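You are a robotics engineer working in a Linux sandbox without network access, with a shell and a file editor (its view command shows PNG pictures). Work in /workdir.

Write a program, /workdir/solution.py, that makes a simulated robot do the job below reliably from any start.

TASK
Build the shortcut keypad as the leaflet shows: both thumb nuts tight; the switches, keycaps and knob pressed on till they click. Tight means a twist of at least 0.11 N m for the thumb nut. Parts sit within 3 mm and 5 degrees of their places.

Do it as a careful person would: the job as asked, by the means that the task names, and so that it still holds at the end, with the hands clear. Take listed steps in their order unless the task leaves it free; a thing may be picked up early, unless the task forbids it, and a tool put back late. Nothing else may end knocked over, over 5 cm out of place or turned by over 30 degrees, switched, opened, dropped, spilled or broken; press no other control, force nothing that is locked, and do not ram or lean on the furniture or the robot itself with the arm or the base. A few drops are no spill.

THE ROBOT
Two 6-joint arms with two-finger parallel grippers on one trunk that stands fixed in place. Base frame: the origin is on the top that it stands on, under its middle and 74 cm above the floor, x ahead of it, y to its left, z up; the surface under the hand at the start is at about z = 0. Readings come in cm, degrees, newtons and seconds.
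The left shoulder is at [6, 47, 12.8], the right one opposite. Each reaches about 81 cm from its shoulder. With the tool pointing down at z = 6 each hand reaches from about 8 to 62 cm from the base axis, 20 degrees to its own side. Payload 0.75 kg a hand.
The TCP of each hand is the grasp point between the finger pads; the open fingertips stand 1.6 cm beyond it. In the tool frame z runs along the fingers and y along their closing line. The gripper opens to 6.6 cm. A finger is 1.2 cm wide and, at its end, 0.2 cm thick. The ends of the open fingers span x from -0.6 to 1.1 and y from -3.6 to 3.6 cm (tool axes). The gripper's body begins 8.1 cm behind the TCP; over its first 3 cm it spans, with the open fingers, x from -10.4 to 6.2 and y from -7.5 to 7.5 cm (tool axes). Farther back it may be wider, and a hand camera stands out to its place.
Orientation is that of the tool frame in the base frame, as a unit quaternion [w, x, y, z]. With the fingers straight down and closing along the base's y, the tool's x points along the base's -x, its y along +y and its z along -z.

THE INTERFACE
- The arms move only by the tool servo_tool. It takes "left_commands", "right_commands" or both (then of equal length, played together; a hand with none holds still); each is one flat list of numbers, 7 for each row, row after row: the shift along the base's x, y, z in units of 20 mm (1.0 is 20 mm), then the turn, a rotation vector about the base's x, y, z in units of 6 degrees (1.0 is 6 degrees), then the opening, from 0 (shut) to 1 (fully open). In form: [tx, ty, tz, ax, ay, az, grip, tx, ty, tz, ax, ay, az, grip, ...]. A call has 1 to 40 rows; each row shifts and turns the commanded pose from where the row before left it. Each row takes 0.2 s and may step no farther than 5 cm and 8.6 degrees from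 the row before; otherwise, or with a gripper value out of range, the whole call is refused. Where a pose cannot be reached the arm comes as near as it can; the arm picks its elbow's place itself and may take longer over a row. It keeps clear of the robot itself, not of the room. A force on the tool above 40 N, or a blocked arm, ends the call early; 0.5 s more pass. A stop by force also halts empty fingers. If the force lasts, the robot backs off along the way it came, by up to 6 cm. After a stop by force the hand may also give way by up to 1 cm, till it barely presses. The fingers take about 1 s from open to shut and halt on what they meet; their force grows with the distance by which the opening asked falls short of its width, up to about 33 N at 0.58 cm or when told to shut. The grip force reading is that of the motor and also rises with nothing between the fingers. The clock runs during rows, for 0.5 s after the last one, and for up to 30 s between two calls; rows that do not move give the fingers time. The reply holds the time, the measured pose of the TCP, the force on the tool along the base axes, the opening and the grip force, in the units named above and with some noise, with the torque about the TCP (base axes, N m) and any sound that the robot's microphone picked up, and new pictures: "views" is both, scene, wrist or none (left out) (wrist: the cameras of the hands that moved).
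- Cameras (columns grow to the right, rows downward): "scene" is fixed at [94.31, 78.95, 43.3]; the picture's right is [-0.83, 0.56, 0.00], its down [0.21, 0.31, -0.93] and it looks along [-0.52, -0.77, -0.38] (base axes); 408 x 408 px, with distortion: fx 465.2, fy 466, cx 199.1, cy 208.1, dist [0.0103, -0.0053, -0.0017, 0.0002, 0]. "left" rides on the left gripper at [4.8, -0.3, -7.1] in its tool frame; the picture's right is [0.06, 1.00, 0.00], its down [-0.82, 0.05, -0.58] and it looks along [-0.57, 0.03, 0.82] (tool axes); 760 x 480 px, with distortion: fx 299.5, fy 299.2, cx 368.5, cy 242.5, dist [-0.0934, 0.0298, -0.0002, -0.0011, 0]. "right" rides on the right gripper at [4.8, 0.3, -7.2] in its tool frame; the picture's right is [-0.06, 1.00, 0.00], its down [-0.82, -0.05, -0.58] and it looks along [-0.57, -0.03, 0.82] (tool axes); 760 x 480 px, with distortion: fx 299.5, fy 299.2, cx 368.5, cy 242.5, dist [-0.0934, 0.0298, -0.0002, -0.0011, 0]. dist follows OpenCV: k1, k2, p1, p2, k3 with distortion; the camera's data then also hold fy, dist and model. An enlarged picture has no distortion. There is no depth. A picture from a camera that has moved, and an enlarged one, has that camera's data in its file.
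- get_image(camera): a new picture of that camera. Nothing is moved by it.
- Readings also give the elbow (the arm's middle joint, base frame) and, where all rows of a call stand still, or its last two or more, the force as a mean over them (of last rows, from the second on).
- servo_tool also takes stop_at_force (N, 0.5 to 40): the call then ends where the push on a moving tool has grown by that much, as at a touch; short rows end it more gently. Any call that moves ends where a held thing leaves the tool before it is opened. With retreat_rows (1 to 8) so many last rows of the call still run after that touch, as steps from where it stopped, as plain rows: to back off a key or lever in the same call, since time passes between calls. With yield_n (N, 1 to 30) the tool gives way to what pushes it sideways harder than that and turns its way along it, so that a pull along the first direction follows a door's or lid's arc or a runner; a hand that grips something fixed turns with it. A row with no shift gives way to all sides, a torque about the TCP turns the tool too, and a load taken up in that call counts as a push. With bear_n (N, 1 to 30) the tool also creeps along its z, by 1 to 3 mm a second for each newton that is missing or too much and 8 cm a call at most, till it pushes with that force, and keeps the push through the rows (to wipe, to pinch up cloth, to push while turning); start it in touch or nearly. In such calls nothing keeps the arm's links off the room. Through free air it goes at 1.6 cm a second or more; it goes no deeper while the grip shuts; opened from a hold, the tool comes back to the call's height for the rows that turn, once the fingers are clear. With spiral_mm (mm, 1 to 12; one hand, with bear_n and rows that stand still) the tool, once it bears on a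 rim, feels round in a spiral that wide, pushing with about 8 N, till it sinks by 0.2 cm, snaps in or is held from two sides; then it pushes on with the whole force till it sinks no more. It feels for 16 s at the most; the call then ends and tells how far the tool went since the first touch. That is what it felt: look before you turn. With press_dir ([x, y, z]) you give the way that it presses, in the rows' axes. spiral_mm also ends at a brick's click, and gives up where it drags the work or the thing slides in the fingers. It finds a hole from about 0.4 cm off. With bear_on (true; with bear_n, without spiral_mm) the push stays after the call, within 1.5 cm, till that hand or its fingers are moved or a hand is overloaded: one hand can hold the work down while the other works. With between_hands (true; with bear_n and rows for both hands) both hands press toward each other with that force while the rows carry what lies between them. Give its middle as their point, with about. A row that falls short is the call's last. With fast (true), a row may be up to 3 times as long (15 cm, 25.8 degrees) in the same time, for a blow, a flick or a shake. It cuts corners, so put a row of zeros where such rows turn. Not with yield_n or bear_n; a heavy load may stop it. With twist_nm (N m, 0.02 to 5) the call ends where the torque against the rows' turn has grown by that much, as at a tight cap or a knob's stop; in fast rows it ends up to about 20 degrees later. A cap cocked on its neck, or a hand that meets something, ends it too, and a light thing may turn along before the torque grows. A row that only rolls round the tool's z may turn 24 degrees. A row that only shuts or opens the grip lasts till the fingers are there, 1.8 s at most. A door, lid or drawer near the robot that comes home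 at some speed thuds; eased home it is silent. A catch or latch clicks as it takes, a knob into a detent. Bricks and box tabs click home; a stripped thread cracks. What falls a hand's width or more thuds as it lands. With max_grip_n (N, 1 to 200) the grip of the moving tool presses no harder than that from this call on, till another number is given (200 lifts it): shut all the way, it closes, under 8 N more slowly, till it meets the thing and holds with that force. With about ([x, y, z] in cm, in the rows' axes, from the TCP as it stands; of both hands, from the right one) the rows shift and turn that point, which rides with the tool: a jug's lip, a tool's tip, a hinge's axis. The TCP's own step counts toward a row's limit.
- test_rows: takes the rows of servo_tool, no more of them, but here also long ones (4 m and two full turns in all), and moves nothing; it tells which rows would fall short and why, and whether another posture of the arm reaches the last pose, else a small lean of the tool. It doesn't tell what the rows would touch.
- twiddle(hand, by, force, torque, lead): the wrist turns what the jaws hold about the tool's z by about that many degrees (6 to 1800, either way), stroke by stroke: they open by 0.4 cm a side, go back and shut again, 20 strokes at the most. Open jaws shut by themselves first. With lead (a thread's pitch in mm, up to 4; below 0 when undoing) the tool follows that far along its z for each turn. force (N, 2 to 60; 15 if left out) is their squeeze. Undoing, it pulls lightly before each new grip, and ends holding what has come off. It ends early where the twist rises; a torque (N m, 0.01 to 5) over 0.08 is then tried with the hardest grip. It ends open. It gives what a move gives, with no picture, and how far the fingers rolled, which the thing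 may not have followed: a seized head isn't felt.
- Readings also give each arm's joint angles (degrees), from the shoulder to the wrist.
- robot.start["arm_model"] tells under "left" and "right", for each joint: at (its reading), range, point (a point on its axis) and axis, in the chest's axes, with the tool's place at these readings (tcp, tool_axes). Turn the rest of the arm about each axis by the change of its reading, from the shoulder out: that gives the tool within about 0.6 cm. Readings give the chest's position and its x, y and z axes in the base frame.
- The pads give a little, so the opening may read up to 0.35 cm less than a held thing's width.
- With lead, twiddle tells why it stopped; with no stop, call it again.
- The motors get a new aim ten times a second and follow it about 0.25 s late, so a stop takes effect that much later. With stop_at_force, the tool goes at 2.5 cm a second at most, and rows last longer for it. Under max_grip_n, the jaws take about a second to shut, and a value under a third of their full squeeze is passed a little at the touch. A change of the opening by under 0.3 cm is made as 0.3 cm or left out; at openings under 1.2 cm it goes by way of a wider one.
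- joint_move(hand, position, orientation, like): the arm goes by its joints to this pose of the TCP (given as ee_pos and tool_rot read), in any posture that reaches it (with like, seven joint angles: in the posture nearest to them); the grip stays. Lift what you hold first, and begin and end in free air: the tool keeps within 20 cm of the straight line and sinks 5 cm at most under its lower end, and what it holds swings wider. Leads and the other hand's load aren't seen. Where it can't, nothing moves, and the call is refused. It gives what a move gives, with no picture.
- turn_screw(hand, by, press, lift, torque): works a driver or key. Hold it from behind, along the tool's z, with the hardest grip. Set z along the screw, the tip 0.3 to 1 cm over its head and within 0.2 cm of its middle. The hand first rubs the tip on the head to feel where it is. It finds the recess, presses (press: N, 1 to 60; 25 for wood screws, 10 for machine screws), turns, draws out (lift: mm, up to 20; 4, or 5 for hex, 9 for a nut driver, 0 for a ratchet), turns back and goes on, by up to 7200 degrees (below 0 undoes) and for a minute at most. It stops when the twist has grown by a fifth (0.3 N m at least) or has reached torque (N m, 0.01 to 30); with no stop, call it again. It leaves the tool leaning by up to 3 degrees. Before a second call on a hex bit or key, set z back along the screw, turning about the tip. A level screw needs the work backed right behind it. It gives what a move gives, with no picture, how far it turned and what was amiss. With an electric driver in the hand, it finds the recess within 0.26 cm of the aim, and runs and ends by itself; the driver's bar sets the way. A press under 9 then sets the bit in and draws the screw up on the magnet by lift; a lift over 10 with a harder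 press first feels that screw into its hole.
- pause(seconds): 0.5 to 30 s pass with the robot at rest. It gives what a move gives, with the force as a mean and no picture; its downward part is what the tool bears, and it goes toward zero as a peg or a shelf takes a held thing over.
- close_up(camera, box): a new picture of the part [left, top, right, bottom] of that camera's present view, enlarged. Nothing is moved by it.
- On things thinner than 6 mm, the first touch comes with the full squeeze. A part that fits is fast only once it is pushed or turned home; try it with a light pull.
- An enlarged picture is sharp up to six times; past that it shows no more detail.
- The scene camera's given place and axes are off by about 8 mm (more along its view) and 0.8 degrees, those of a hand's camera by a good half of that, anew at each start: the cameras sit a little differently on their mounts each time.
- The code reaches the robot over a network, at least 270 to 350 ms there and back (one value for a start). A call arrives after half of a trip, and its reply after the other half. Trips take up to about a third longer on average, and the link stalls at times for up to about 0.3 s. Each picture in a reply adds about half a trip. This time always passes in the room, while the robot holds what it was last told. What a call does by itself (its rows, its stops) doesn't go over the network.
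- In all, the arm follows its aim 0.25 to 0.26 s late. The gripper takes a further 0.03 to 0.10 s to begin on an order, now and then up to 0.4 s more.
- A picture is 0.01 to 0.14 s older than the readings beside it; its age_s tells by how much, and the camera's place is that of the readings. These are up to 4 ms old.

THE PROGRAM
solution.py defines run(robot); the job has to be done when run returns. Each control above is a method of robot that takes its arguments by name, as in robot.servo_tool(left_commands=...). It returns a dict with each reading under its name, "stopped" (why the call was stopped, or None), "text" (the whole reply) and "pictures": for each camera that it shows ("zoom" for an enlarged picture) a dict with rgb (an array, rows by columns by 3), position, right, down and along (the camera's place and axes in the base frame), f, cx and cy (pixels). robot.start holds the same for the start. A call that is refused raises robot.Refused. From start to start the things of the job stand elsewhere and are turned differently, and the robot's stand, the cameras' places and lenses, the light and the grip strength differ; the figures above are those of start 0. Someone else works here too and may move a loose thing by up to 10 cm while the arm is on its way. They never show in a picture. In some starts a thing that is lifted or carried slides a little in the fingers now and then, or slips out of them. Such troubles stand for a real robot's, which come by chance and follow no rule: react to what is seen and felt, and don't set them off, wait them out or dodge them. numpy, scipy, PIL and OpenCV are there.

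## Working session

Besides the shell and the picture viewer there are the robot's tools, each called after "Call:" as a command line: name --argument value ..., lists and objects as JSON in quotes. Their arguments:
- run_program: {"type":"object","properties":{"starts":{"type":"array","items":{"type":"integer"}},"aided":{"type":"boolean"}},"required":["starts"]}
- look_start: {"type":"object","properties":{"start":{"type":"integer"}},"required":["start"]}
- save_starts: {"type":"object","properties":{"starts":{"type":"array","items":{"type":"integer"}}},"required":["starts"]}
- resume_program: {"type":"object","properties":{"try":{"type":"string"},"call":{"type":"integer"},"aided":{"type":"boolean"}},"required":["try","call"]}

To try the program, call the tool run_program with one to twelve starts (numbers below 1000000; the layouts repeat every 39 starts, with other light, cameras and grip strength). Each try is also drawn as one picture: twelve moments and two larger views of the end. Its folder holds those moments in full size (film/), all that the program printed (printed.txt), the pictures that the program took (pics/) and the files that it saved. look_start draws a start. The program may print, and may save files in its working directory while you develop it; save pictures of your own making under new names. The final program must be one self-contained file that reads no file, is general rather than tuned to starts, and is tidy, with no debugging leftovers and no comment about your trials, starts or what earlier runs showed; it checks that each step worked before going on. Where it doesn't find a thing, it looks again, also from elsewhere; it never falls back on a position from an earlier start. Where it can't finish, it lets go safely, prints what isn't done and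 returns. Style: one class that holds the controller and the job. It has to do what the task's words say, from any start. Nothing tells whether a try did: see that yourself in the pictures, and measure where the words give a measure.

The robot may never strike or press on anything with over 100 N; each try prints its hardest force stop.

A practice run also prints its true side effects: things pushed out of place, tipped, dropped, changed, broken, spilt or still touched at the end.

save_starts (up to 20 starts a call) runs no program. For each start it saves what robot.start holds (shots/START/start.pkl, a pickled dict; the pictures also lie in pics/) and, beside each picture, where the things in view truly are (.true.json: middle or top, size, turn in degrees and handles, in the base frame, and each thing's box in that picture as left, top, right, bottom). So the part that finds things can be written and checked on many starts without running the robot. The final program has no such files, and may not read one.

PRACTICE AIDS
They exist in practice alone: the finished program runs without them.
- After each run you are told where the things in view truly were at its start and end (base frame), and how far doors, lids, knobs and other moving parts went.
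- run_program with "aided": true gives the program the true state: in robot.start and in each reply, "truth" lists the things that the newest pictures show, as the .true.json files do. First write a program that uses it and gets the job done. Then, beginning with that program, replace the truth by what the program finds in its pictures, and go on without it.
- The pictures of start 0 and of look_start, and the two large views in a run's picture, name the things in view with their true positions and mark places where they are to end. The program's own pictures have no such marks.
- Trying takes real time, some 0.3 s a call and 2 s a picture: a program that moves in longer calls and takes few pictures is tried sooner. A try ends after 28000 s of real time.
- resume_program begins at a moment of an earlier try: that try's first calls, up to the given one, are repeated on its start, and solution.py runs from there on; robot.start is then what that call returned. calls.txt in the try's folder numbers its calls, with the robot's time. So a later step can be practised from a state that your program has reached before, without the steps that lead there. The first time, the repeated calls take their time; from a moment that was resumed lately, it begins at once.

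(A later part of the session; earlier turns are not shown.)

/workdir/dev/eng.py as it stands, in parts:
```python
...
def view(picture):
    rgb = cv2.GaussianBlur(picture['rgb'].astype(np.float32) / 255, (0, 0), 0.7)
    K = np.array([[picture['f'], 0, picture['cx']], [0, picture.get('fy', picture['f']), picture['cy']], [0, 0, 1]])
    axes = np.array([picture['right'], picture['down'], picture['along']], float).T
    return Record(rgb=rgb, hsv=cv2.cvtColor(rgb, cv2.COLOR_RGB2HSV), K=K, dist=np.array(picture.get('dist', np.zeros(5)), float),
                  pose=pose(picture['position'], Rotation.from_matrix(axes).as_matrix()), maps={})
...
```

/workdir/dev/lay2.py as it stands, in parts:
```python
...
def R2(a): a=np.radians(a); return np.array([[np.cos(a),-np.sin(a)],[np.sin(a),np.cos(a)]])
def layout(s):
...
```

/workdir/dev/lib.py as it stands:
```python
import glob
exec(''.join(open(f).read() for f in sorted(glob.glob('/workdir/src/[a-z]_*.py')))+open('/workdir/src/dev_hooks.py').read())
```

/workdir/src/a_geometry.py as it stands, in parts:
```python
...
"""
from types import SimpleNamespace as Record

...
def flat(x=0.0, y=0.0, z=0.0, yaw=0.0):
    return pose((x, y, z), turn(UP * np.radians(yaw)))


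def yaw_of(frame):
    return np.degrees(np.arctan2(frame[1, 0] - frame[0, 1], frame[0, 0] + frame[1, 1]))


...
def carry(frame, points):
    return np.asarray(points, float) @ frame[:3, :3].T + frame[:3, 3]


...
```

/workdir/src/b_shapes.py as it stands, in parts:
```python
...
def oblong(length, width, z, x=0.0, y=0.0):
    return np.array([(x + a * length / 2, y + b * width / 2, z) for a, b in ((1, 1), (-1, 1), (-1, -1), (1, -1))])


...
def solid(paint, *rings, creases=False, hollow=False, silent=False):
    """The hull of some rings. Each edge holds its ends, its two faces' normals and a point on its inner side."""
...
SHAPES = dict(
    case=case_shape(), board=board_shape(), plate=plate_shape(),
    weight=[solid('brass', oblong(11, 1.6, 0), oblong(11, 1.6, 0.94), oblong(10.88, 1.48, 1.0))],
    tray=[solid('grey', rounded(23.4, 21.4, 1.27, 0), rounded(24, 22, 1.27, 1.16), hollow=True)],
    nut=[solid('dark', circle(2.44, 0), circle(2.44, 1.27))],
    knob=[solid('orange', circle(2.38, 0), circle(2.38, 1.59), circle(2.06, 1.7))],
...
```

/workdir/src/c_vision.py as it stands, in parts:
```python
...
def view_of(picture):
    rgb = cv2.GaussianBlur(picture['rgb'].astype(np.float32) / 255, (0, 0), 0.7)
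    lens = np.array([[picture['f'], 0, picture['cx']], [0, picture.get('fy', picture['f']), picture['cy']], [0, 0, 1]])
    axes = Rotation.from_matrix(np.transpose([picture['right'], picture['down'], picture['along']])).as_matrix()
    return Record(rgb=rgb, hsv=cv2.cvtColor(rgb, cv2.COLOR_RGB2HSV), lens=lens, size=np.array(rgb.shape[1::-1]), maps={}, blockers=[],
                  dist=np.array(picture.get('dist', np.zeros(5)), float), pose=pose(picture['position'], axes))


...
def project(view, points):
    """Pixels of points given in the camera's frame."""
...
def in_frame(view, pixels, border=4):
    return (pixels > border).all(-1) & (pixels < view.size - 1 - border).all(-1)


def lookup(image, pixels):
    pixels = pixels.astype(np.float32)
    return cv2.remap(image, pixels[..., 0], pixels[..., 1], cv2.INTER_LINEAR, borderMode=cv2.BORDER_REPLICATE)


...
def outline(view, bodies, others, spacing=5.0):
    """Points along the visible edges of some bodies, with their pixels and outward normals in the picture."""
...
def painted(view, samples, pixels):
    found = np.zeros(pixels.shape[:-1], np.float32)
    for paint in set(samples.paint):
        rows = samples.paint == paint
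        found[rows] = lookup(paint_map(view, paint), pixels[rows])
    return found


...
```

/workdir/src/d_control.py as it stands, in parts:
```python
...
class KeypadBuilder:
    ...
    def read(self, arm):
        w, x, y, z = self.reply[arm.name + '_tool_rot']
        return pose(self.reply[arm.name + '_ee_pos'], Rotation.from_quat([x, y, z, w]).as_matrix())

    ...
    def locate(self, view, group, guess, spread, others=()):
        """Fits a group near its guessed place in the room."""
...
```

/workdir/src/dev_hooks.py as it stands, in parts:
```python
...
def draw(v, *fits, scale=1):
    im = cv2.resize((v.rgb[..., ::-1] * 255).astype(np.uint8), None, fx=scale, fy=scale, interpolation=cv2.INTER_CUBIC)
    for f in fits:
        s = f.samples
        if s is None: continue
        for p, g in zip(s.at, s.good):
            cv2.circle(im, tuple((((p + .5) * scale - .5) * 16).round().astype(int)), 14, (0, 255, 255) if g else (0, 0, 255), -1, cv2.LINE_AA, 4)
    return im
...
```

View /workdir/dev/m.png

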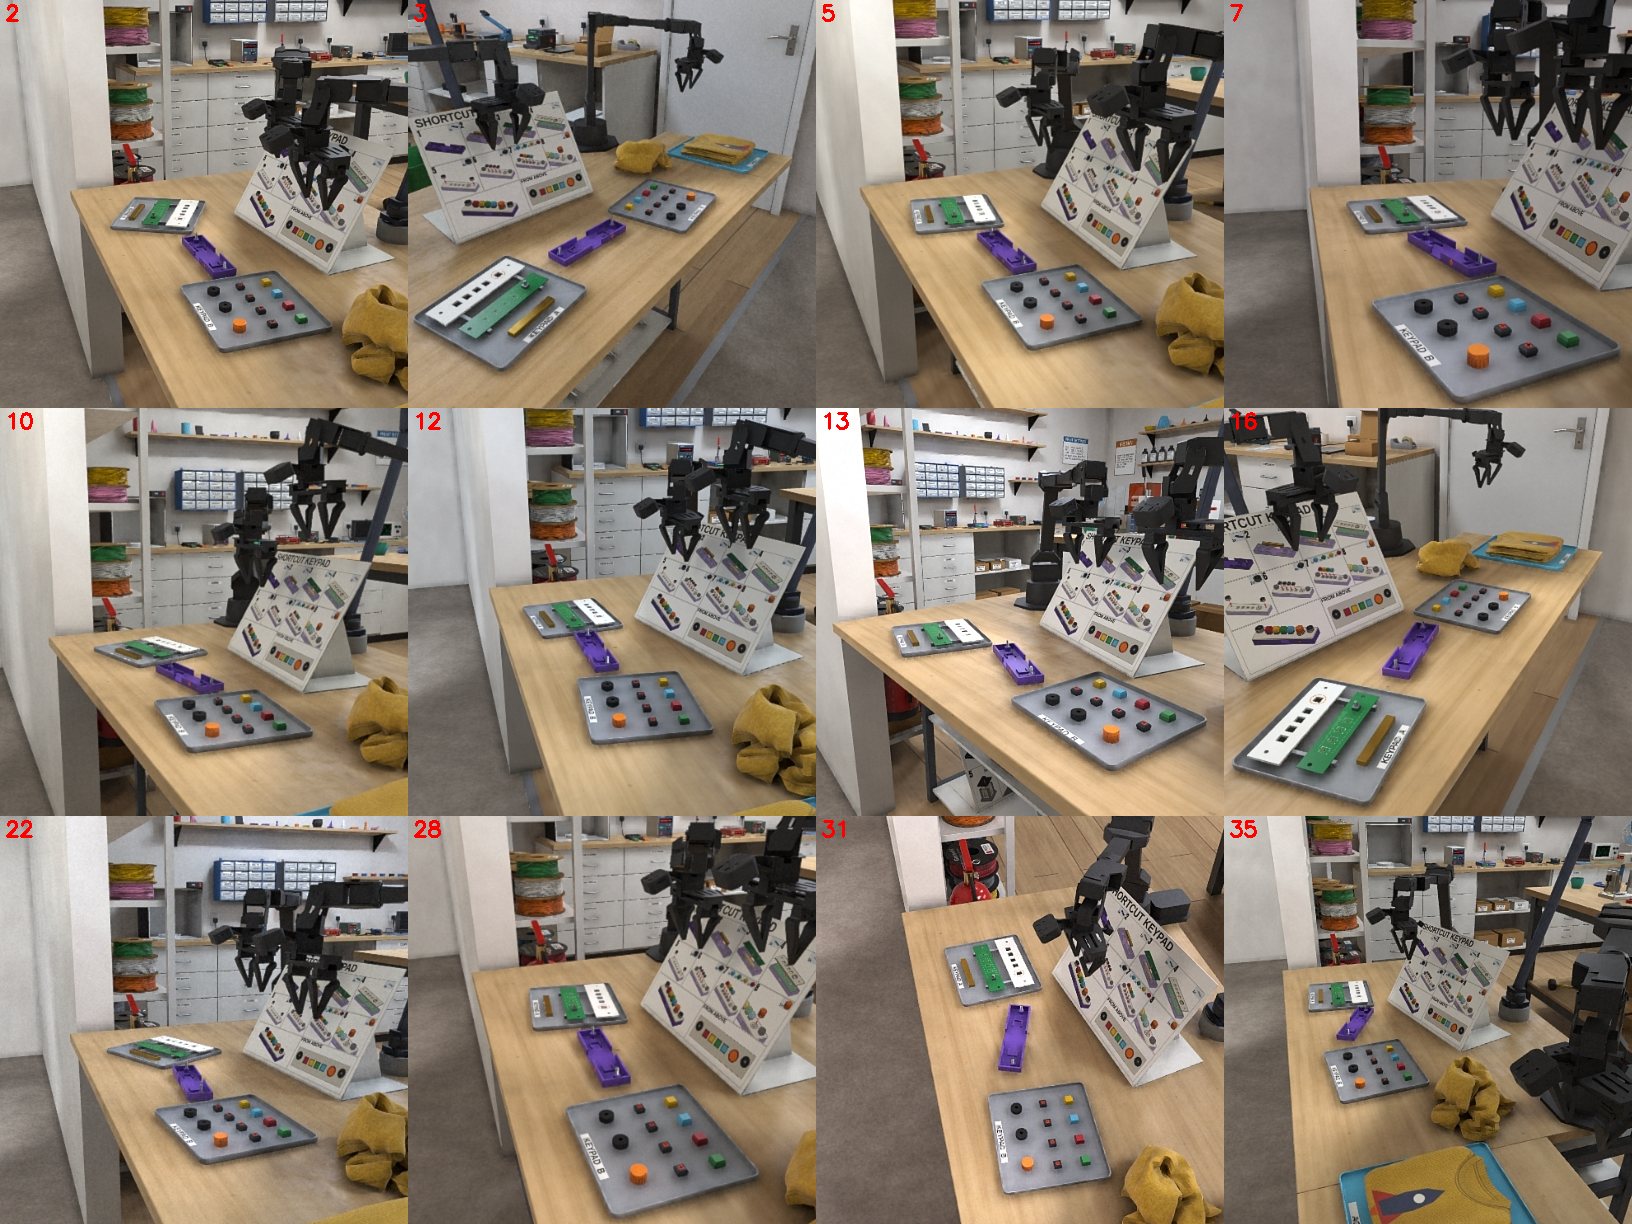

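```bash
cd /workdir && python3 - <<'E'
import re
p='src/b_shapes.py'; s=open(p).read()
s=s.replace("""    nut=[solid('dark'""","""    leaflet=[solid('grey', oblong(42, 0.2, 0, 0, 0.1), oblong(42, 0.2, 26.5, 0, 13.6))],
    nut=[solid('dark'""")
open(p,'w').write(s)
p='src/c_vision.py'; s=open(p).read()
s=s.rstrip('\n')+'''


def clear_of_fingers(view):
    """A picture that is 1 wherever the camera sees past its own fingers."""
    if 'clear' not in view.maps:
        clear = np.ones(view.size[::-1], np.float32)
        for shape, place in view.blockers:
            for piece in shape:
                points = carry(place, np.linspace(piece.points[:, None], piece.points, 8).reshape(-1, 3))
                pixels = project(view, points[(norm(points[:, :2], axis=1) < 2 * points[:, 2])])
                if len(pixels):
                    cv2.fillConvexPoly(clear, cv2.convexHull(pixels.astype(np.int32)), 0)
        view.maps['clear'] = clear
    return view.maps['clear']


def scan(view, shape, middle, radius, yaws, step):
    """Slides a shape's outline over a level patch of the room. Gives (score, place) for its best few spots."""
    to_camera, rows = inv(view.pose), []
    grid = np.stack(np.meshgrid(*[np.arange(-7, 8) * step] * 2, [0]), -1).reshape(-1, 3)
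    count = np.ceil(radius / step / 15 - 0.5)
    for tile in product(*[np.arange(-count, count + 1) * 15 * step] * 2, [0]):
        for yaw in yaws:
            centre = np.add(middle, tile)
            samples = outline(view, [(shape, to_camera @ flat(*centre, yaw))], [], 4)
            if samples is None:
                continue
            use = np.flatnonzero(~samples.crease)
            use = use[::len(use) // 70 + 1]
            probes, normal = Record(paint=samples.paint[use]), samples.normal[use, None]
            points = samples.point[use, None] + grid @ to_camera[:3, :3].T
            at = project(view, points.reshape(-1, 3)).reshape(len(use), -1, 2)
            gap = normal * (1.5 + np.abs(((at - samples.at[use, None]) * normal).sum(2)).max(1) / 18)[:, None, None]
            seen = lookup(clear_of_fingers(view), at + gap) * lookup(clear_of_fingers(view), at - gap) * in_frame(view, at)
            contrast = np.clip(painted(view, probes, at - gap) - painted(view, probes, at + gap), -1, 1)
            score = (contrast * seen).sum(0) / np.maximum(seen.sum(0), max(0.7 * len(use), 20))
            rows.append(np.c_[score, centre + grid, np.full(len(grid), yaw)])
    rows, spots = np.vstack([np.zeros((0, 5)), *rows]), []
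    rows = rows[(rows[:, 0] > 0.12) & (norm(rows[:, 1:4] - middle, axis=1) < radius)]
    while len(rows) and len(spots) < 7:
        best = rows[rows[:, 0].argmax()]
        spots.append((best[0], flat(*best[1:])))
        rows = rows[norm(rows[:, 1:3] - best[1:3], axis=1) > 6 * step]
    return spots
'''
open(p,'w').write(s)
p='src/a_geometry.py'; s=open(p).read()
s=s.replace("from types import","from itertools import product\nfrom types import")
open(p,'w').write(s)
E
cat > dev/s1.py <<'E'
from lib import *
from lay2 import layout,R2
import sys
b=KeypadBuilder.__new__(KeypadBuilder)
ims=[]
for s in range(int(sys.argv[1]),int(sys.argv[2])):
    st=pickle.load(open(f'../shots/{s}/start.pkl','rb')); L=layout(s); v=view_of(st['pictures']['scene']); out=f'{s:2d}'; t0=time.time(); fits=[]
    lf=L['leaf']; L['leaf']=np.r_[lf[:2]+R2(lf[2])@[0,-9.65],lf[2]]
    for key,name,mid,rad,step in (('case','case',(46,0,0),22,1.),('A','tray',(48,-28,0),22,1.),('B','tray',(48,28,0),22,1.),('leaf','leaflet',(30,0,0),22,1.)):
        sp=scan(v,SHAPES[name],mid,rad,np.arange(48,136,6),step)
        if not sp: out+=' | none'; continue
        f=b.locate(v,[(SHAPES[name],np.eye(4))],sp[0][1],np.array([1.5,1.5,.3,1.,1.,4])); fits.append(f)
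        e=lambda P:'%4.1f %4.1f %3.0f'%tuple(np.r_[P[:2,3],yaw_of(P)]-L[key])
        out+=f' | {sp[0][0]:.2f}/{sp[1][0] if len(sp)>1 else 0:.2f} {e(sp[0][1])} s{f.share:.2f}'
    print(out,'%.1f'%(time.time()-t0)); ims.append(draw(v,*fits))
E
cd dev && python3 s1.py 0 39
```

```text
 0 | 0.84/0.39  0.1  1.8   1 s0.82 | 0.99/0.45  0.5  1.4  -1 s0.94 | 0.95/0.72 -0.7  1.3   2 s0.82 | 0.43/0.32 -0.6  1.1  -2 s0.62 1.9
 1 | 0.70/0.34 -0.8  1.9   1 s0.68 | 0.59/0.32 -0.9  2.9   0 s0.91 | 0.60/0.34  0.1  2.0   3 s0.89 | 0.40/0.34 -0.6  3.2   0 s0.48 1.8
 2 | 0.69/0.31  0.9  2.9  -1 s0.71 | 0.92/0.45  0.8  5.3  -0 s0.78 | 0.96/0.40  0.7  1.8   2 s0.79 | 0.45/0.33  1.2  3.8   1 s0.45 1.9
 3 | 0.77/0.47 -0.8 -0.1  -1 s0.82 | 0.86/0.47 -0.6  0.2   1 s0.81 | 0.94/0.47 -0.7  0.1   1 s0.90 | 0.45/0.31 -0.5 -0.2  -1 s0.57 1.8
 4 | 0.79/0.37  1.3  0.9  -4 s0.80 | 0.99/0.47  1.9  0.9   1 s0.93 | 0.88/0.41  1.7  0.2  -2 s0.96 | 0.48/0.29  1.4  0.8   2 s0.45 1.8
 5 | 0.60/0.41  0.7 -0.2  -1 s0.82 | 0.78/0.43  0.4 -2.0  -2 s0.89 | 0.90/0.41  0.9 -0.5   2 s0.88 | 0.42/0.39 -0.2 -3.5  -3 s0.38 1.8
 6 | 0.80/0.43 -0.2 -0.3  -2 s0.85 | 0.61/0.30 -0.1 -1.3   1 s0.83 | 0.75/0.60 -0.4 -0.1  -2 s0.78 | 0.42/0.41  1.1  8.5  -3 s0.40 1.9
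 7 | 0.61/0.37 -1.6 -4.2  -4 s0.75 | 0.47/0.34 -1.0 -9.6   2 s0.50 | 0.71/0.55 -0.5 -1.6   0 s0.88 | 0.47/0.45 -1.6 21.4  -1 s0.47 2.0
 8 | 0.77/0.38  0.7  0.3   1 s0.74 | 0.82/0.46  0.3  0.1  -1 s0.88 | 0.90/0.50  0.6  0.6   2 s0.82 | 0.39/0.38  0.0  1.0   0 s0.51 1.9
 9 | 0.77/0.42 -0.6 -0.7   3 s0.83 | 0.97/0.45 -0.9  0.0   2 s0.88 | 0.93/0.62 -0.5  0.0   0 s0.61 | 0.45/0.33 -0.6  2.0   5 s0.53 2.0
10 | 0.75/0.39  3.4  3.4   3 s0.63 | 0.82/0.51  4.2  6.1  -2 s0.42 | 0.89/0.49  2.7  2.2   0 s0.73 | 0.40/0.39  6.0 -13.1 -31 s0.00 1.9
11 | 0.85/0.43 -2.1 -1.4  -2 s0.79 | 0.83/0.49 -1.7 -1.2  -1 s0.84 | 0.93/0.49 -1.7 -1.0   2 s0.89 | 0.34/0.22 -1.9 -0.7  -1 s0.34 1.9
12 | 0.81/0.33 -1.4 -2.5   0 s0.84 | 0.57/0.34 -1.6 -3.8   2 s0.87 | 0.59/0.36 -0.7 -0.9   2 s0.89 | 0.34/0.31 -5.6 10.3   4 s0.35 1.9
13 | 0.83/0.28 -1.0 -0.7  -2 s0.89 | 0.60/0.44 -0.5 -1.7  -2 s0.87 | 0.70/0.51 -0.8 -0.4  -2 s0.94 | 0.27/0.26 -0.7 -0.4   3 s0.52 2.0
14 | 0.73/0.34 -2.4 -0.7  -2 s0.90 | 0.96/0.50 -2.7 -2.6  -1 s0.93 | 0.74/0.64 -0.9 -0.8  -2 s0.77 | 0.41/0.39 -3.7 -3.6  -2 s0.42 2.0
15 | 0.72/0.34 -0.8  0.2  -3 s0.66 | 0.94/0.50 -0.9  1.3  -1 s0.94 | 0.91/0.61 -0.9 -1.1  -1 s0.57 | 0.58/0.41 -0.5  3.1   2 s0.52 2.0
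16 | 0.80/0.37  0.5 -1.0   0 s0.85 | 0.94/0.65  1.0 -0.2   2 s0.71 | 0.97/0.52  0.5 -1.0   0 s0.97 | 0.60/0.44  1.1 -0.1   1 s0.62 1.9
17 | 0.72/0.41 -0.8 -1.8  -1 s0.87 | 0.41/0.27 -0.4 -4.6  -2 s0.59 | 0.45/0.38 -0.6 -1.5   2 s0.45 | 0.49/0.37 -1.1 -2.0   1 s0.48 2.0
18 | 0.61/0.30  1.0 -2.8   2 s0.80 | 0.78/0.45  1.1 -3.4   3 s0.79 | 0.87/0.65  0.9 -2.0   3 s0.75 | 0.58/0.38  1.1 -1.7   1 s0.56 2.1
19 | 0.71/0.36 -0.7  0.3  -3 s0.80 | 0.96/0.49 -0.2  0.7   1 s0.81 | 0.85/0.61 -0.5  0.3  -2 s0.89 | 0.37/0.34 -0.0  0.4  -2 s0.54 2.0
20 | 0.82/0.36  1.2 -0.3   0 s0.83 | 0.83/0.42  1.5 -0.2   2 s0.92 | 0.86/0.61  1.5 -0.6   1 s0.84 | 0.37/0.32  1.9 18.3   3 s0.37 2.0
21 | 0.78/0.40 -0.1 -1.5   2 s0.78 | 0.87/0.47  0.6 -1.7   0 s0.91 | 0.88/0.55 -0.4 -0.8   3 s0.92 | 0.49/0.44 -0.2  0.3   2 s0.46 2.0
22 | 0.56/0.31  1.9  4.3   1 s0.69 | 0.75/0.37  2.4  7.2   4 s0.72 | 0.79/0.40  1.5  3.2   2 s0.79 | 0.47/0.43  0.7 28.3   0 s0.45 2.0
23 | 0.71/0.35 -1.8  0.3   3 s0.85 | 0.76/0.43 -1.8 -1.1   2 s0.93 | 0.86/0.62 -1.5  1.5   0 s0.76 | 0.41/0.36 -2.2  1.3   1 s0.49 2.0
24 | 0.79/0.39 -0.8 -0.1  -2 s0.80 | 0.92/0.46 -1.3  0.5   1 s0.91 | 0.92/0.61 -0.5  0.0   0 s0.70 | 0.55/0.44 -1.1  1.1   1 s0.56 2.1
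25 | 0.54/0.32 -0.4 -4.6   3 s0.71 | 0.68/0.45  0.5 -7.1   1 s0.80 | 0.68/0.45 -0.2 -3.2   5 s0.90 | 0.41/0.34 -1.6 -1.4   0 s0.36 2.1
26 | 0.71/0.35 -0.6  0.8  -1 s0.78 | 0.91/0.44 -2.0 -0.3  -3 s0.84 | 0.89/0.55 -0.8  0.3   1 s0.83 | 0.51/0.36 -0.1  2.6  -1 s0.50 2.1
27 | 0.71/0.31 -0.1 -0.9   3 s0.75 | 0.86/0.46  0.4 -1.5   2 s0.85 | 0.89/0.65  0.1  0.5  -1 s0.84 | 0.55/0.35  0.5  0.6   3 s0.56 2.1
28 | 0.75/0.33 -1.0  0.4  -3 s0.76 | 0.93/0.42 -1.1 -0.2  -4 s0.88 | 0.99/0.68 -0.5  0.0   0 s0.80 | 0.51/0.33 -0.8  1.1  -2 s0.52 2.1
29 | 0.64/0.38  1.3  1.5   2 s0.79 | 0.70/0.38  1.9  2.3   2 s0.88 | 0.77/0.57  1.1  1.4   3 s0.66 | 0.46/0.35  3.1  2.1   0 s0.64 2.1
30 | 0.75/0.48  4.0  0.9   0 s0.71 | 0.97/0.46  4.5  1.8   1 s0.75 | 0.96/0.67  2.7 -0.4   2 s0.50 | 0.47/0.44  2.7 15.8   5 s0.37 2.1
31 | 0.74/0.41 -0.2 -2.1   3 s0.75 | 0.90/0.39  0.8 -1.9   3 s0.94 | 0.93/0.59 -0.4 -2.1  -1 s0.92 | 0.41/0.34 -0.3 -1.4   3 s0.41 2.0
32 | 0.77/0.31  0.1  2.8   2 s0.85 | 0.93/0.49 -0.1  3.6   2 s0.83 | 0.98/0.44 -0.5  2.0   0 s0.89 | 0.51/0.41  0.0  3.5   0 s0.57 2.1
33 | 0.67/0.34 -0.2 -0.9   4 s0.78 | 0.88/0.48  0.1 -2.0  -1 s0.95 | 0.93/0.64  0.4  0.1   1 s0.89 | 0.56/0.45 -0.0 -1.1  -2 s0.52 2.2
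34 | 0.75/0.32 -1.8 -0.1  -3 s0.80 | 0.86/0.42 -1.6 -1.0   0 s0.88 | 0.95/0.56 -1.6  0.3   0 s0.78 | 0.50/0.38 -1.6 -2.7  -4 s0.37 2.1
35 | 0.70/0.44 -0.5 -5.1   4 s0.82 | 0.72/0.41 -0.3 -7.3  -1 s0.86 | 0.79/0.46  0.5 -3.7   2 s0.98 | 0.45/0.31 -1.4 -3.0   2 s0.37 2.0
36 | 0.63/0.39 -1.6 -0.1   2 s0.83 | 0.59/0.32 -1.7 -1.5   0 s0.95 | 0.72/0.52 -0.6  0.6  -3 s0.77 | 0.48/0.41 -0.6  1.8   0 s0.49 2.2
37 | 0.55/0.36  1.0 -0.8   4 s0.62 | 0.84/0.48  1.5 -1.6  -1 s0.88 | 0.87/0.49  1.9 -0.2   1 s0.74 | 0.36/0.33  2.2  3.2   3 s0.52 2.1
38 | 0.78/0.33 -2.1  0.3   0 s0.84 | 0.69/0.35 -2.1 -0.1  -2 s0.93 | 0.68/0.51 -2.0  0.4  -4 s0.88 | 0.43/0.39 -2.9 11.1  -1 s0.40 2.1
```

```bash
cd /workdir; cut -c1-210 runs/020_start1/printed.txt | grep -v '^ fit' | tail -n 125
```

```text
   mv 229  406.0 err [ 0.1  -0.21  0.44 -0.91 -0.41  0.37] F [3.6, -6.9, -0.3]
   st 232 True 410.8 (-0.8 0.6 2.7 -0.0) (1.0 0.4 0.6 -0.2) [-0.34 -0.32 -0.17]
2.27
   roll 234 415.8 300 -299.1 [ 31.77  11.32   4.58  -0.21  -0.66 150.56] F [-1.4, 2.9, -0.1] M [0.02, 0.0, 0.04] op 2.22
         [([32.0, 10.7, 3.3], 171.0, 1), ([32.4, 19.3, 1.7], 91.0, 1)]
   roll 237 421.4 -300 298.7 [31.7  11.2   4.6  -0.41 -0.39 89.02] F [1.6, -3.3, 0.5] M [0.21, 0.12, -0.03] op 3.63
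   st 240 True 426.3 (0.5 -1.0 -1.0 -0.0) (0.4 -0.5 -0.3 -0.2) [-0.42 -0.14 -0.24]
2.38
   roll 242 431.5 300 -298.5 [ 32.    11.34   4.39  -0.18  -0.27 151.04] F [3.1, -3.3, -0.7] M [0.03, 0.13, 0.06] op 2.35
         [([32.0, 10.8, 3.1], -129.0, 0), ([32.4, 19.4, 1.6], 91.0, 0)]
   roll 245 437.2 -300 299.2 [31.98 11.32  4.46 -0.41  0.02 89.76] F [0.3, 1.6, -1.0] M [-0.02, 0.03, -0.01] op 3.56
   st 246 True 437.2  [-0.37  0.05 -0.24]
2.38
== state 247 1760 t 439.4
   roll 248 441.5 24 -23.5 [32.   11.31  4.48 -0.32 -0.07 66.49] F [3.3, -4.1, 0.2] M [0.39, 0.16, -0.02] op 2.38
         [([32.0, 10.8, 3.1], -153.0, 0), ([32.4, 19.4, 1.6], 91.0, 0)]
      Mz -0.008 [-0.03, -0.01, 0.0, 0.0, 0.0] [2.87, -3.19, -0.11] yaw 0.48708268576450564
   roll 255 451.1 24 -23.9 [31.97 11.31  4.48 -0.44 -0.1  42.45] F [3.0, -4.4, 1.0] M [0.27, 0.15, 0.01] op 2.38
         [([32.0, 10.8, 3.1], -177.0, 0), ([32.4, 19.4, 1.6], 91.0, 0)]
   roll 257 453.7 24 -24.3 [31.94 11.3   4.48 -0.44 -0.02 18.19] F [0.3, -2.6, 0.3] M [0.26, 0.06, 0.01] op 2.38
         [([32.0, 10.8, 3.1], 159.0, 1), ([32.4, 19.4, 1.6], 91.0, 1)]
   roll 259 456.4 24 -23.9 [31.88 11.3   4.51 -0.46  0.08 -5.74] F [-4.6, 6.2, -0.5] M [-0.39, -0.14, 0.07] op 2.38
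         [([31.9, 10.8, 3.1], 135.0, 1), ([32.3, 19.4, 1.6], 91.0, 1)]
   roll 261 459.0 24 -23.8 [ 31.89  11.28   4.53  -0.43  -0.04 -29.55] F [0.2, -1.5, -0.3] M [-0.13, 0.0, 0.07] op 2.38
         [([31.9, 10.8, 3.1], 111.0, 0), ([32.3, 19.4, 1.6], 90.0, 0)]
   roll 263 461.7 24 -24.3 [ 31.85  11.34   4.55  -0.24   0.14 -54.  ] F [-6.1, 6.6, -0.7] M [-0.35, -0.1, 0.1] op 2.38
         [([31.9, 10.8, 3.1], 87.0, 0), ([32.3, 19.4, 1.7], 90.0, 0)]
   roll 265 464.3 24 -24.0 [ 31.92  11.35   4.56  -0.24   0.12 -77.82] F [-1.6, -0.4, 0.1] M [-0.07, 0.1, 0.1] op 2.38
         [([32.0, 10.8, 3.1], 63.0, 0), ([32.4, 19.4, 1.7], 91.0, 0)]
   roll 267 467.0 24 -23.7 [  31.93   11.35    4.55   -0.22   -0.   -101.6 ] F [-0.5, 2.4, -0.6] M [0.03, 0.17, 0.05] op 2.38
         [([32.0, 10.8, 3.1], 39.0, 0), ([32.4, 19.4, 1.7], 91.0, 0)]
   roll 269 469.6 24 -24.0 [  31.94   11.33    4.56   -0.04   -0.13 -125.73] F [-2.8, 4.9, 0.2] M [-0.32, -0.09, 0.1] op 2.38
         [([32.0, 10.8, 3.1], 15.0, 0), ([32.4, 19.4, 1.7], 91.0, 0)]
   roll 271 472.3 24 -24.0 [  31.97   11.32    4.56   -0.05   -0.21 -149.72] F [-0.1, 1.2, -0.3] M [-0.03, 0.04, 0.07] op 2.38
         [([32.0, 10.8, 3.1], -9.0, 0), ([32.4, 19.4, 1.7], 91.0, 0)]
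   roll 273 474.9 24 -24.0 [  32.02   11.27    4.55   -0.2    -0.26 -173.8 ] F [3.5, -4.7, 0.9] M [0.45, 0.22, 0.03] op 2.38
         [([32.1, 10.7, 3.1], -33.0, 0), ([32.4, 19.3, 1.7], 91.0, 0)]
   roll 275 477.6 24 -23.7 [ 31.98  11.25   4.52  -0.31  -0.36 162.51] F [-0.3, 0.3, -0.4] M [-0.09, 0.09, 0.08] op 2.38
         [([32.0, 10.7, 3.1], -56.0, 0), ([32.4, 19.3, 1.7], 91.0, 0)]
   roll 278 483.1 -288 286.8 [32.03 11.24  4.55 -0.52 -0.27 89.26] F [2.3, -3.2, 0.5] M [0.17, 0.2, -0.01] op 3.56
   st 281 True 487.9 (1.0 -1.4 0.7 -0.3) (0.5 0.0 0.8 -0.2) [-0.43 -0.32 -0.17]
2.35
== state 282 again t 489.4
   roll 283 491.5 24 -23.7 [31.99 11.33  4.55 -0.53 -0.32 66.23] F [0.7, -0.6, -0.3] M [0.2, 0.18, 0.01] op 2.35
         [([32.0, 10.7, 3.0], -80.0, 0), ([32.4, 19.3, 1.6], 91.0, 0)]
   roll 285 494.1 24 -23.8 [31.94 11.35  4.56 -0.49 -0.21 42.45] F [1.0, 1.2, 0.3] M [0.01, 0.11, 0.06] op 2.35
         [([31.9, 10.7, 3.0], -104.0, 0), ([32.3, 19.3, 1.6], 90.0, 0)]
   roll 287 496.8 24 -24.2 [31.91 11.31  4.6  -0.41 -0.1  18.19] F [-4.1, 5.1, 0.6] M [-0.35, -0.1, 0.12] op 2.35
         [([31.8, 10.7, 3.0], -128.0, 0), ([32.3, 19.3, 1.6], 90.0, 0)]
   roll 289 499.4 24 -24.0 [31.95 11.29  4.62 -0.57 -0.11 -5.74] F [0.7, -2.0, -0.3] M [0.08, 0.16, 0.04] op 2.35
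         [([31.8, 10.8, 3.0], -152.0, 0), ([32.3, 19.4, 1.6], 90.0, 0)]
   roll 291 502.1 24 -23.7 [ 31.99  11.31   4.62  -0.46  -0.23 -29.55] F [-3.3, 3.0, 0.7] M [-0.38, -0.11, 0.13] op 2.35
         [([31.9, 10.8, 3.0], -176.0, 0), ([32.4, 19.4, 1.7], 90.0, 0)]
   roll 293 504.8 24 -23.3 [ 31.96  11.3    4.62  -0.51  -0.09 -52.88] F [-0.2, -1.7, -0.4] M [0.12, 0.19, 0.24] op 2.35
         [([31.9, 10.9, 3.0], 161.0, 0), ([33.1, 19.4, 1.7], 85.0, 0)]
== state 294 seated t 504.8
      Mz 0.148 [0.21, 0.15, 0.14, 0.13, 0.11] [0.05, -1.31, 0.03] yaw 0.46455224895951375
      Mz 0.104 [0.14, 0.14, 0.1, 0.08, 0.06] [0.82, -0.86, 6.55] yaw 0.46455224895952796
   roll 306 522.3 4 -3.4 [ 32.03  11.22   4.48  -0.78  -0.49 -56.79] F [-3.7, 3.6, 3.5] M [0.0, -0.18, 0.29] op 2.35
         [([32.0, 10.8, 3.0], 157.0, 0), ([33.2, 19.3, 1.6], 85.0, 0)]
      Mz 0.142 [0.17, 0.14, 0.14, 0.12, 0.14] [-2.1, 2.48, 3.52] yaw 0.41218151083984367
   roll 313 531.4 4 -3.2 [ 32.04  11.2    4.48  -0.94  -0.43 -60.69] F [1.2, -2.2, 7.5] M [0.32, 0.09, 0.27] op 2.35
         [([32.0, 10.8, 3.0], 154.0, 0), ([33.2, 19.3, 1.6], 85.0, 0)]
      Mz 0.118 [0.16, 0.11, 0.14, 0.1, 0.08] [0.58, -0.49, 6.2] yaw 0.6155393594603424
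   roll 320 540.6 4 -2.9 [ 32.03  11.19   4.47  -0.92  -0.47 -64.44] F [-1.0, 0.7, 3.7] M [-0.14, 0.07, 0.38] op 2.38
         [([32.0, 10.8, 3.0], 153.0, 0), ([33.2, 19.3, 1.6], 85.0, 0)]
      Mz 0.18 [0.22, 0.18, 0.2, 0.16, 0.14] [-0.67, 0.08, 3.34] yaw 0.7033214698001444
   roll 327 549.7 4 -3.5 [ 32.02  11.19   4.47  -0.88  -0.5  -68.73] F [1.4, -3.0, 6.1] M [0.26, 0.05, 0.23] op 2.4
         [([32.0, 10.8, 3.0], 151.0, 0), ([33.2, 19.3, 1.6], 85.0, 0)]
      Mz 0.114 [0.16, 0.1, 0.08, 0.13, 0.1] [0.61, -1.94, 4.85] yaw 0.6646352486822735
   roll 334 558.9 4 -3.2 [ 32.01  11.19   4.46  -1.02  -0.57 -72.52] F [-3.6, 4.6, 1.9] M [-0.31, -0.03, 0.3] op 2.4
         [([32.0, 10.8, 3.0], 151.0, 0), ([33.2, 19.3, 1.6], 85.0, 0)]
      Mz 0.202 [0.25, 0.2, 0.2, 0.2, 0.16] [-2.78, 2.95, 2.97] yaw 0.9468266901917701
   roll 341 568.0 4 -4.0 [ 31.98  11.17   4.46  -0.83  -0.57 -77.1 ] F [-4.5, 4.4, 1.6] M [-0.29, -0.09, 0.28] op 2.4
         [([32.0, 10.8, 3.0], 150.0, 0), ([33.2, 19.3, 1.6], 85.0, 0)]
      Mz 0.186 [0.24, 0.18, 0.17, 0.17, 0.17] [-4.21, 3.3, 2.93] yaw 0.5442515134346735
   mv 349  579.4 err [ 0.13 -0.02  0.16 -0.36 -0.44  0.31] F [3.1, -4.2, 0.4]
   mv 350  586.1 err [ 0.1   0.07 -0.09  0.55  0.27 -0.05] F [-3.8, 5.6, -1.5]
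== state 351 end t 586.1
```

```bash
cd /workdir && cut -c1-200 runs/021_start1/printed.txt | head -n 120; ls runs/021_start1 | head -30
```

```text
   mv 352  590.4 err [ 0.09 -0.33  0.24 -0.29 -0.41  0.02] F [1.7, -1.1, 0.1]
 fit 353 tray [48.02 24.34  0.   -0.    0.   93.43] share 0.86 n 83
   mv 354  593.5 err [-0.03  0.21  0.    0.2   0.18  0.07] F [-7.1, 4.6, -2.7]
 fit 355 switch [47.39 21.71  0.44  0.01  0.   93.51] share 0.91 n 55
 fit 356 switch [47.36 21.73  0.46  0.16  0.03 93.53] share 0.74 n 277
   mv 357  597.1 err [ 0.07 -0.04  0.    0.12 -0.08 -0.2 ] F [3.2, -1.6, 0.0]
 fit 358 switch [47.38 21.71  0.44 -0.03 -0.   93.94] share 0.88 n 72
 fit 359 switch [47.36 21.72  0.45  0.36  0.08 93.7 ] share 0.80 n 263
   st 361 True 602.7 (0.5 2.0 -0.5 0.4) (-0.4 0.8 -0.7 -0.0) [ 0.19 -0.16 -0.04]
 fit 362 switch [47.4  21.76  0.48 -0.03 -0.03 93.89] share 0.78 n 266
open 1.45
   mv 364  607.9 err [-0.23  0.15 -0.46  0.41  0.57  0.06] F [-0.3, -0.2, -2.4]
 fit 365 held [47.09 21.89  5.02  1.35  0.85 94.01] share 0.87 n 227
[ 0.32  0.02  2.07 -0.21 -0.95 -0.25]
   mv 366  611.8 err [ 0.02 -0.26  0.24 -0.6  -0.08  0.02] F [2.2, -3.5, 0.9]
 fit 367 held [32.87 15.52  6.72 -0.69  0.06 84.95] share 0.73 n 64
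 fit 367 case [33.12 19.69  0.   -0.    0.   85.35] share 0.89 n 156
   mv 368  615.0 err [-0.09  0.17 -0.01  0.12 -0.13  0.11] F [2.6, -2.9, -0.7]
 fit 369 held [32.78 16.88  3.35  0.03 -0.1  85.41] share 0.68 n 63
 fit 369 case [33.15 19.7   0.    0.   -0.   85.62] share 0.90 n 170
   st 372 True 622.0 (-1.2 0.9 0.4 -0.1) (1.0 1.3 1.0 -0.2) (0.0 0.3 0.7 -0.1) [-0.34 -0.14 -0.05]
         [([33.0, 16.2, 3.4], 85.0, 1), ([33.2, 19.3, 1.6], 85.0, 0)]
== state 373 switch over t 622.0
   mv 374  624.6 err [-0.02  0.04 -0.09 -0.01  0.01 -0.04] F [0.2, -0.9, 3.2]
     z 2.0086787323409183
         [([32.9, 16.3, 2.7], 85.0, 1)]
   mv 376  627.2 err [-0.01  0.05  0.11 -0.01  0.01 -0.04] F [0.8, 1.2, 6.7]
     z 1.9086712154354037
         [([33.0, 16.3, 2.6], 85.0, 1)]
   mv 378  629.9 err [ 0.    0.04  0.39 -0.09 -0.07  0.04] F [-0.7, 1.5, 13.0]
     z 1.8891807295258571
         [([33.0, 16.2, 2.6], 85.0, 1)]
   mv 382  634.8 err [ 0.35 -0.25  0.01 -0.52 -0.79  0.23] F [5.4, -3.6, 1.2]
         [([33.0, 16.2, 2.7], 85.0, 0)]
== state 384 switch free t 634.8
   st 390 True 647.9 (-1.7 2.2 -3.0 -0.2) (-1.3 1.2 -1.0 0.3) (-0.6 1.5 -0.5 0.0) (-0.4 1.7 -0.2 0.0) (-0.2 0.8 0.6 0.0) [-0.13  0.16  0.  ]
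   mv 391  650.0 err [ 0.01  0.04  0.09 -0.13 -0.    0.09] F [1.8, -1.5, 4.7]
     z 3.5867701785277046
         [([33.0, 16.2, 2.7], 85.0, 0)]
   mv 393  652.6 err [ 0.06  0.02  0.24 -0.14 -0.17  0.08] F [-0.8, 1.8, 10.5]
     z 3.4367701785277043
         [([33.0, 16.2, 2.6], 85.0, 1)]
   ! 395 servo_tool 655.3 None {'heard': 'snap'}
   mv 395  655.3 err [ 0.07 -0.    0.44 -0.22 -0.24 -0.  ] F [0.4, 2.3, 17.1]
     z 3.3367701785277046
         [([33.0, 16.2, 2.5], 85.0, 0)]
   mv 397  657.9 err [ 0.08 -0.01  0.73 -0.31 -0.32  0.08] F [-0.9, 2.1, 22.6]
     z 3.326770178527705
         [([33.0, 16.2, 2.5], 85.0, 1)]
   mv 399  660.8 err [ 0.09 -0.02  1.02 -0.56 -0.55 -0.02] F [-0.7, 3.5, 24.5]
     z 3.316770178527704
         [([33.0, 16.2, 2.5], 85.0, 1)]
   mv 401  663.7 err [ 0.12 -0.03  1.32 -0.97 -0.78 -0.19] F [-1.0, 2.9, 30.0]
     z 3.316770178527704
         [([33.0, 16.2, 2.5], 85.0, 1)]
   mv 404  667.4 err [ 0.02  0.03  0.03 -0.13 -0.   -0.08] F [0.9, -1.7, -0.6]
         [([33.0, 16.2, 2.5], 85.0, 0)]
== state 405 switch pressed t 667.4
   mv 406  671.0 err [-0.11 -0.1   0.07 -0.02 -0.2  -0.29] F [0.9, 1.5, 0.1]
 fit 407 tray [48.06 24.32  0.   -0.    0.   93.38] share 0.88 n 85
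   mv 408  674.4 err [ 0.06  0.01 -0.21  0.02  0.06 -0.21] F [-4.3, 3.4, -2.2]
 fit 409 yellow [41.91 16.46  0.49  0.03 -0.   93.65] share 1.00 n 58
 fit 410 yellow [41.89 16.48  0.47 -0.34 -0.17 93.66] share 0.79 n 267
   mv 411  678.0 err [0.07 0.03 0.07 0.01 0.06 0.  ] F [0.7, -2.1, 0.7]
 fit 412 yellow [41.96 16.46  0.52  0.04 -0.01 93.78] share 1.00 n 59
 fit 413 yellow [41.93 16.48  0.47 -0.29 -0.2  93.92] share 0.81 n 242
   st 414 True 681.5 (-0.3 0.8 0.3 -0.2) [-0.16  0.21 -0.18]
 fit 415 yellow [41.9  16.51  0.45 -0.25 -0.06 94.03] share 0.80 n 273
open 1.76
   mv 417  686.4 err [ 0.06 -0.02 -0.37  0.14  0.38  0.24] F [5.8, -3.8, -0.7]
 fit 418 held [41.97 16.4   5.03  0.04 -0.08 94.28] share 0.65 n 250
[ 0.39  0.01  1.89  0.45  0.13 -0.13]
   mv 419  689.9 err [ 0.05 -0.14  0.23 -0.29 -0.18  0.13] F [4.9, -5.2, 1.7]
 fit 420 held [32.91 15.54  6.71 -0.62 -0.06 85.76] share 0.97 n 68
 fit 420 case [33.17 19.63  0.    0.   -0.   85.44] share 0.86 n 150
   mv 421  692.9 err [ 0.03  0.18 -0.06  0.26  0.01  0.02] F [2.2, -1.8, -2.5]
 fit 422 held [32.97 16.81  4.38  0.22 -0.01 85.5 ] share 0.79 n 60
 fit 422 case [33.18 19.62  0.    0.   -0.   85.76] share 0.86 n 154
   st 426 True 702.0 (-0.6 -0.3 -1.3 -0.0) (-0.1 -0.0 2.0 -0.0) (0.1 0.6 -0.3 -0.0) (-0.0 0.1 -0.1 0.1) [-0.29  0.15  0.14]
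         [([33.0, 16.2, 4.1], 85.0, 0), ([33.3, 19.2, 1.6], 85.0, 0)]
== state 427 yellow over t 702.0
   mv 428  704.6 err [-0.06  0.06  0.09 -0.46 -0.17  0.04] F [1.8, -2.2, 3.6]
     z 3.2913883009349885
         [([33.0, 16.2, 3.8], 85.0, 0)]
   mv 430  707.3 err [ 0.01 -0.02  0.21 -0.14 -0.34  0.05] F [-7.1, 9.1, 2.1]
     z 3.1090269442016094
         [([33.0, 16.1, 3.6], 85.0, 1)]
   ! 432 servo_tool 709.9 None {'heard': 'snap'}
   mv 432  709.9 err [-0.02  0.02  0.39 -0.23 -0.42  0.13] F [-2.9, 2.6, 9.5]
     z 2.9895920779873104
         [([33.0, 16.2, 3.5], 85.0, 0)]
   mv 436  714.9 err [ 0.14  0.01  0.17 -0.33 -0.31  0.07] F [-0.6, 0.4, -2.1]
         [([33.0, 16.2, 3.5], 85.0, 0)]
== state 438 yellow free t 714.9
   st 441 True 721.9 (1.7 -0.1 0.5 0.0) (-0.5 0.5 -1.0 0.0) [-0.36 -0.22  0.02]
   mv 442  724.0 err [ 0.04 -0.1   0.11 -0.12 -0.31  0.03] F [-5.6, 5.1, 1.1]
     z 4.411679399633776
         [([33.0, 16.2, 3.5], 85.0, 0)]
   mv 444  726.7 err [-0.03 -0.02  0.15  0.05 -0.16  0.03] F [1.6, -2.5, 10.4]
     z 4.151679399633776
         [([33.0, 16.2, 3.5], 85.0, 0)]
   mv 446  729.4 err [-0.02 -0.02  0.45 -0.03 -0.24 -0.05] F [1.0, -2.7, 17.0]
     z 4.151679399633776
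         [([33.0, 16.2, 3.5], 85.0, 0)]
   mv 448  732.0 err [ 0.   -0.03  0.74 -0.12 -0.31  0.03] F [-2.4, 1.5, 19.9]
     z 4.141679399633777
         [([33.0, 16.2, 3.5], 85.0, 1)]
   mv 450  734.9 err [ 0.01 -0.04  1.04 -0.37 -0.55 -0.06] F [-0.6, 1.2, 21.4]
     z 4.141679399633777
         [([33.1, 16.1, 3.5], 85.0, 1)]
   mv 452  737.7 err [ 0.04 -0.06  1.34 -0.62 -0.62  0.01] F [-4.7, 5.2, 30.5]
     z 4.141679399633777
         [([33.1, 16.1, 3.5], 85.0, 1)]
   mv 455  741.3 err [ 0.06  0.02  0.13  0.06 -0.15 -0.13] F [1.9, -1.6, 0.0]
         [([33.1, 16.1, 3.5], 85.0, 0)]
== state 456 yellow pressed t 741.3
   mv 457  745.0 err [-0.18  0.   -0.1   0.32  0.15  0.21] F [-4.1, 3.2, -1.9]
 fit 458 tray [48.08 24.31  0.   -0.    0.   93.44] share 0.88 n 86
   mv 459  748.7 err [ 0.07 -0.07 -0.03  0.01 -0.01  0.06] F [-3.6, 1.0, -3.3]
 fit 460 knob [52.88 30.94  0.42  0.02 -0.01 93.44] share 0.96 n 27
calls.txt
film
film.png
log.pkl
pics
printed.txt
solution.py
state373.pkl
state384.pkl
state405.pkl
state427.pkl
state438.pkl
state456.pkl
state478.pkl
state489.pkl
state510.pkl
v353_tray.jpg
v353_tray.pkl
v355_switch.jpg
v355_switch.pkl
v356_switch_zoom.jpg
v356_switch_zoom.pkl
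v358_switch.jpg
v358_switch.pkl
v359_switch_zoom.jpg
v359_switch_zoom.pkl
v362_switch_at.jpg
v362_switch_at.pkl
v365_switch_held.jpg
v365_switch_held.pkl
```

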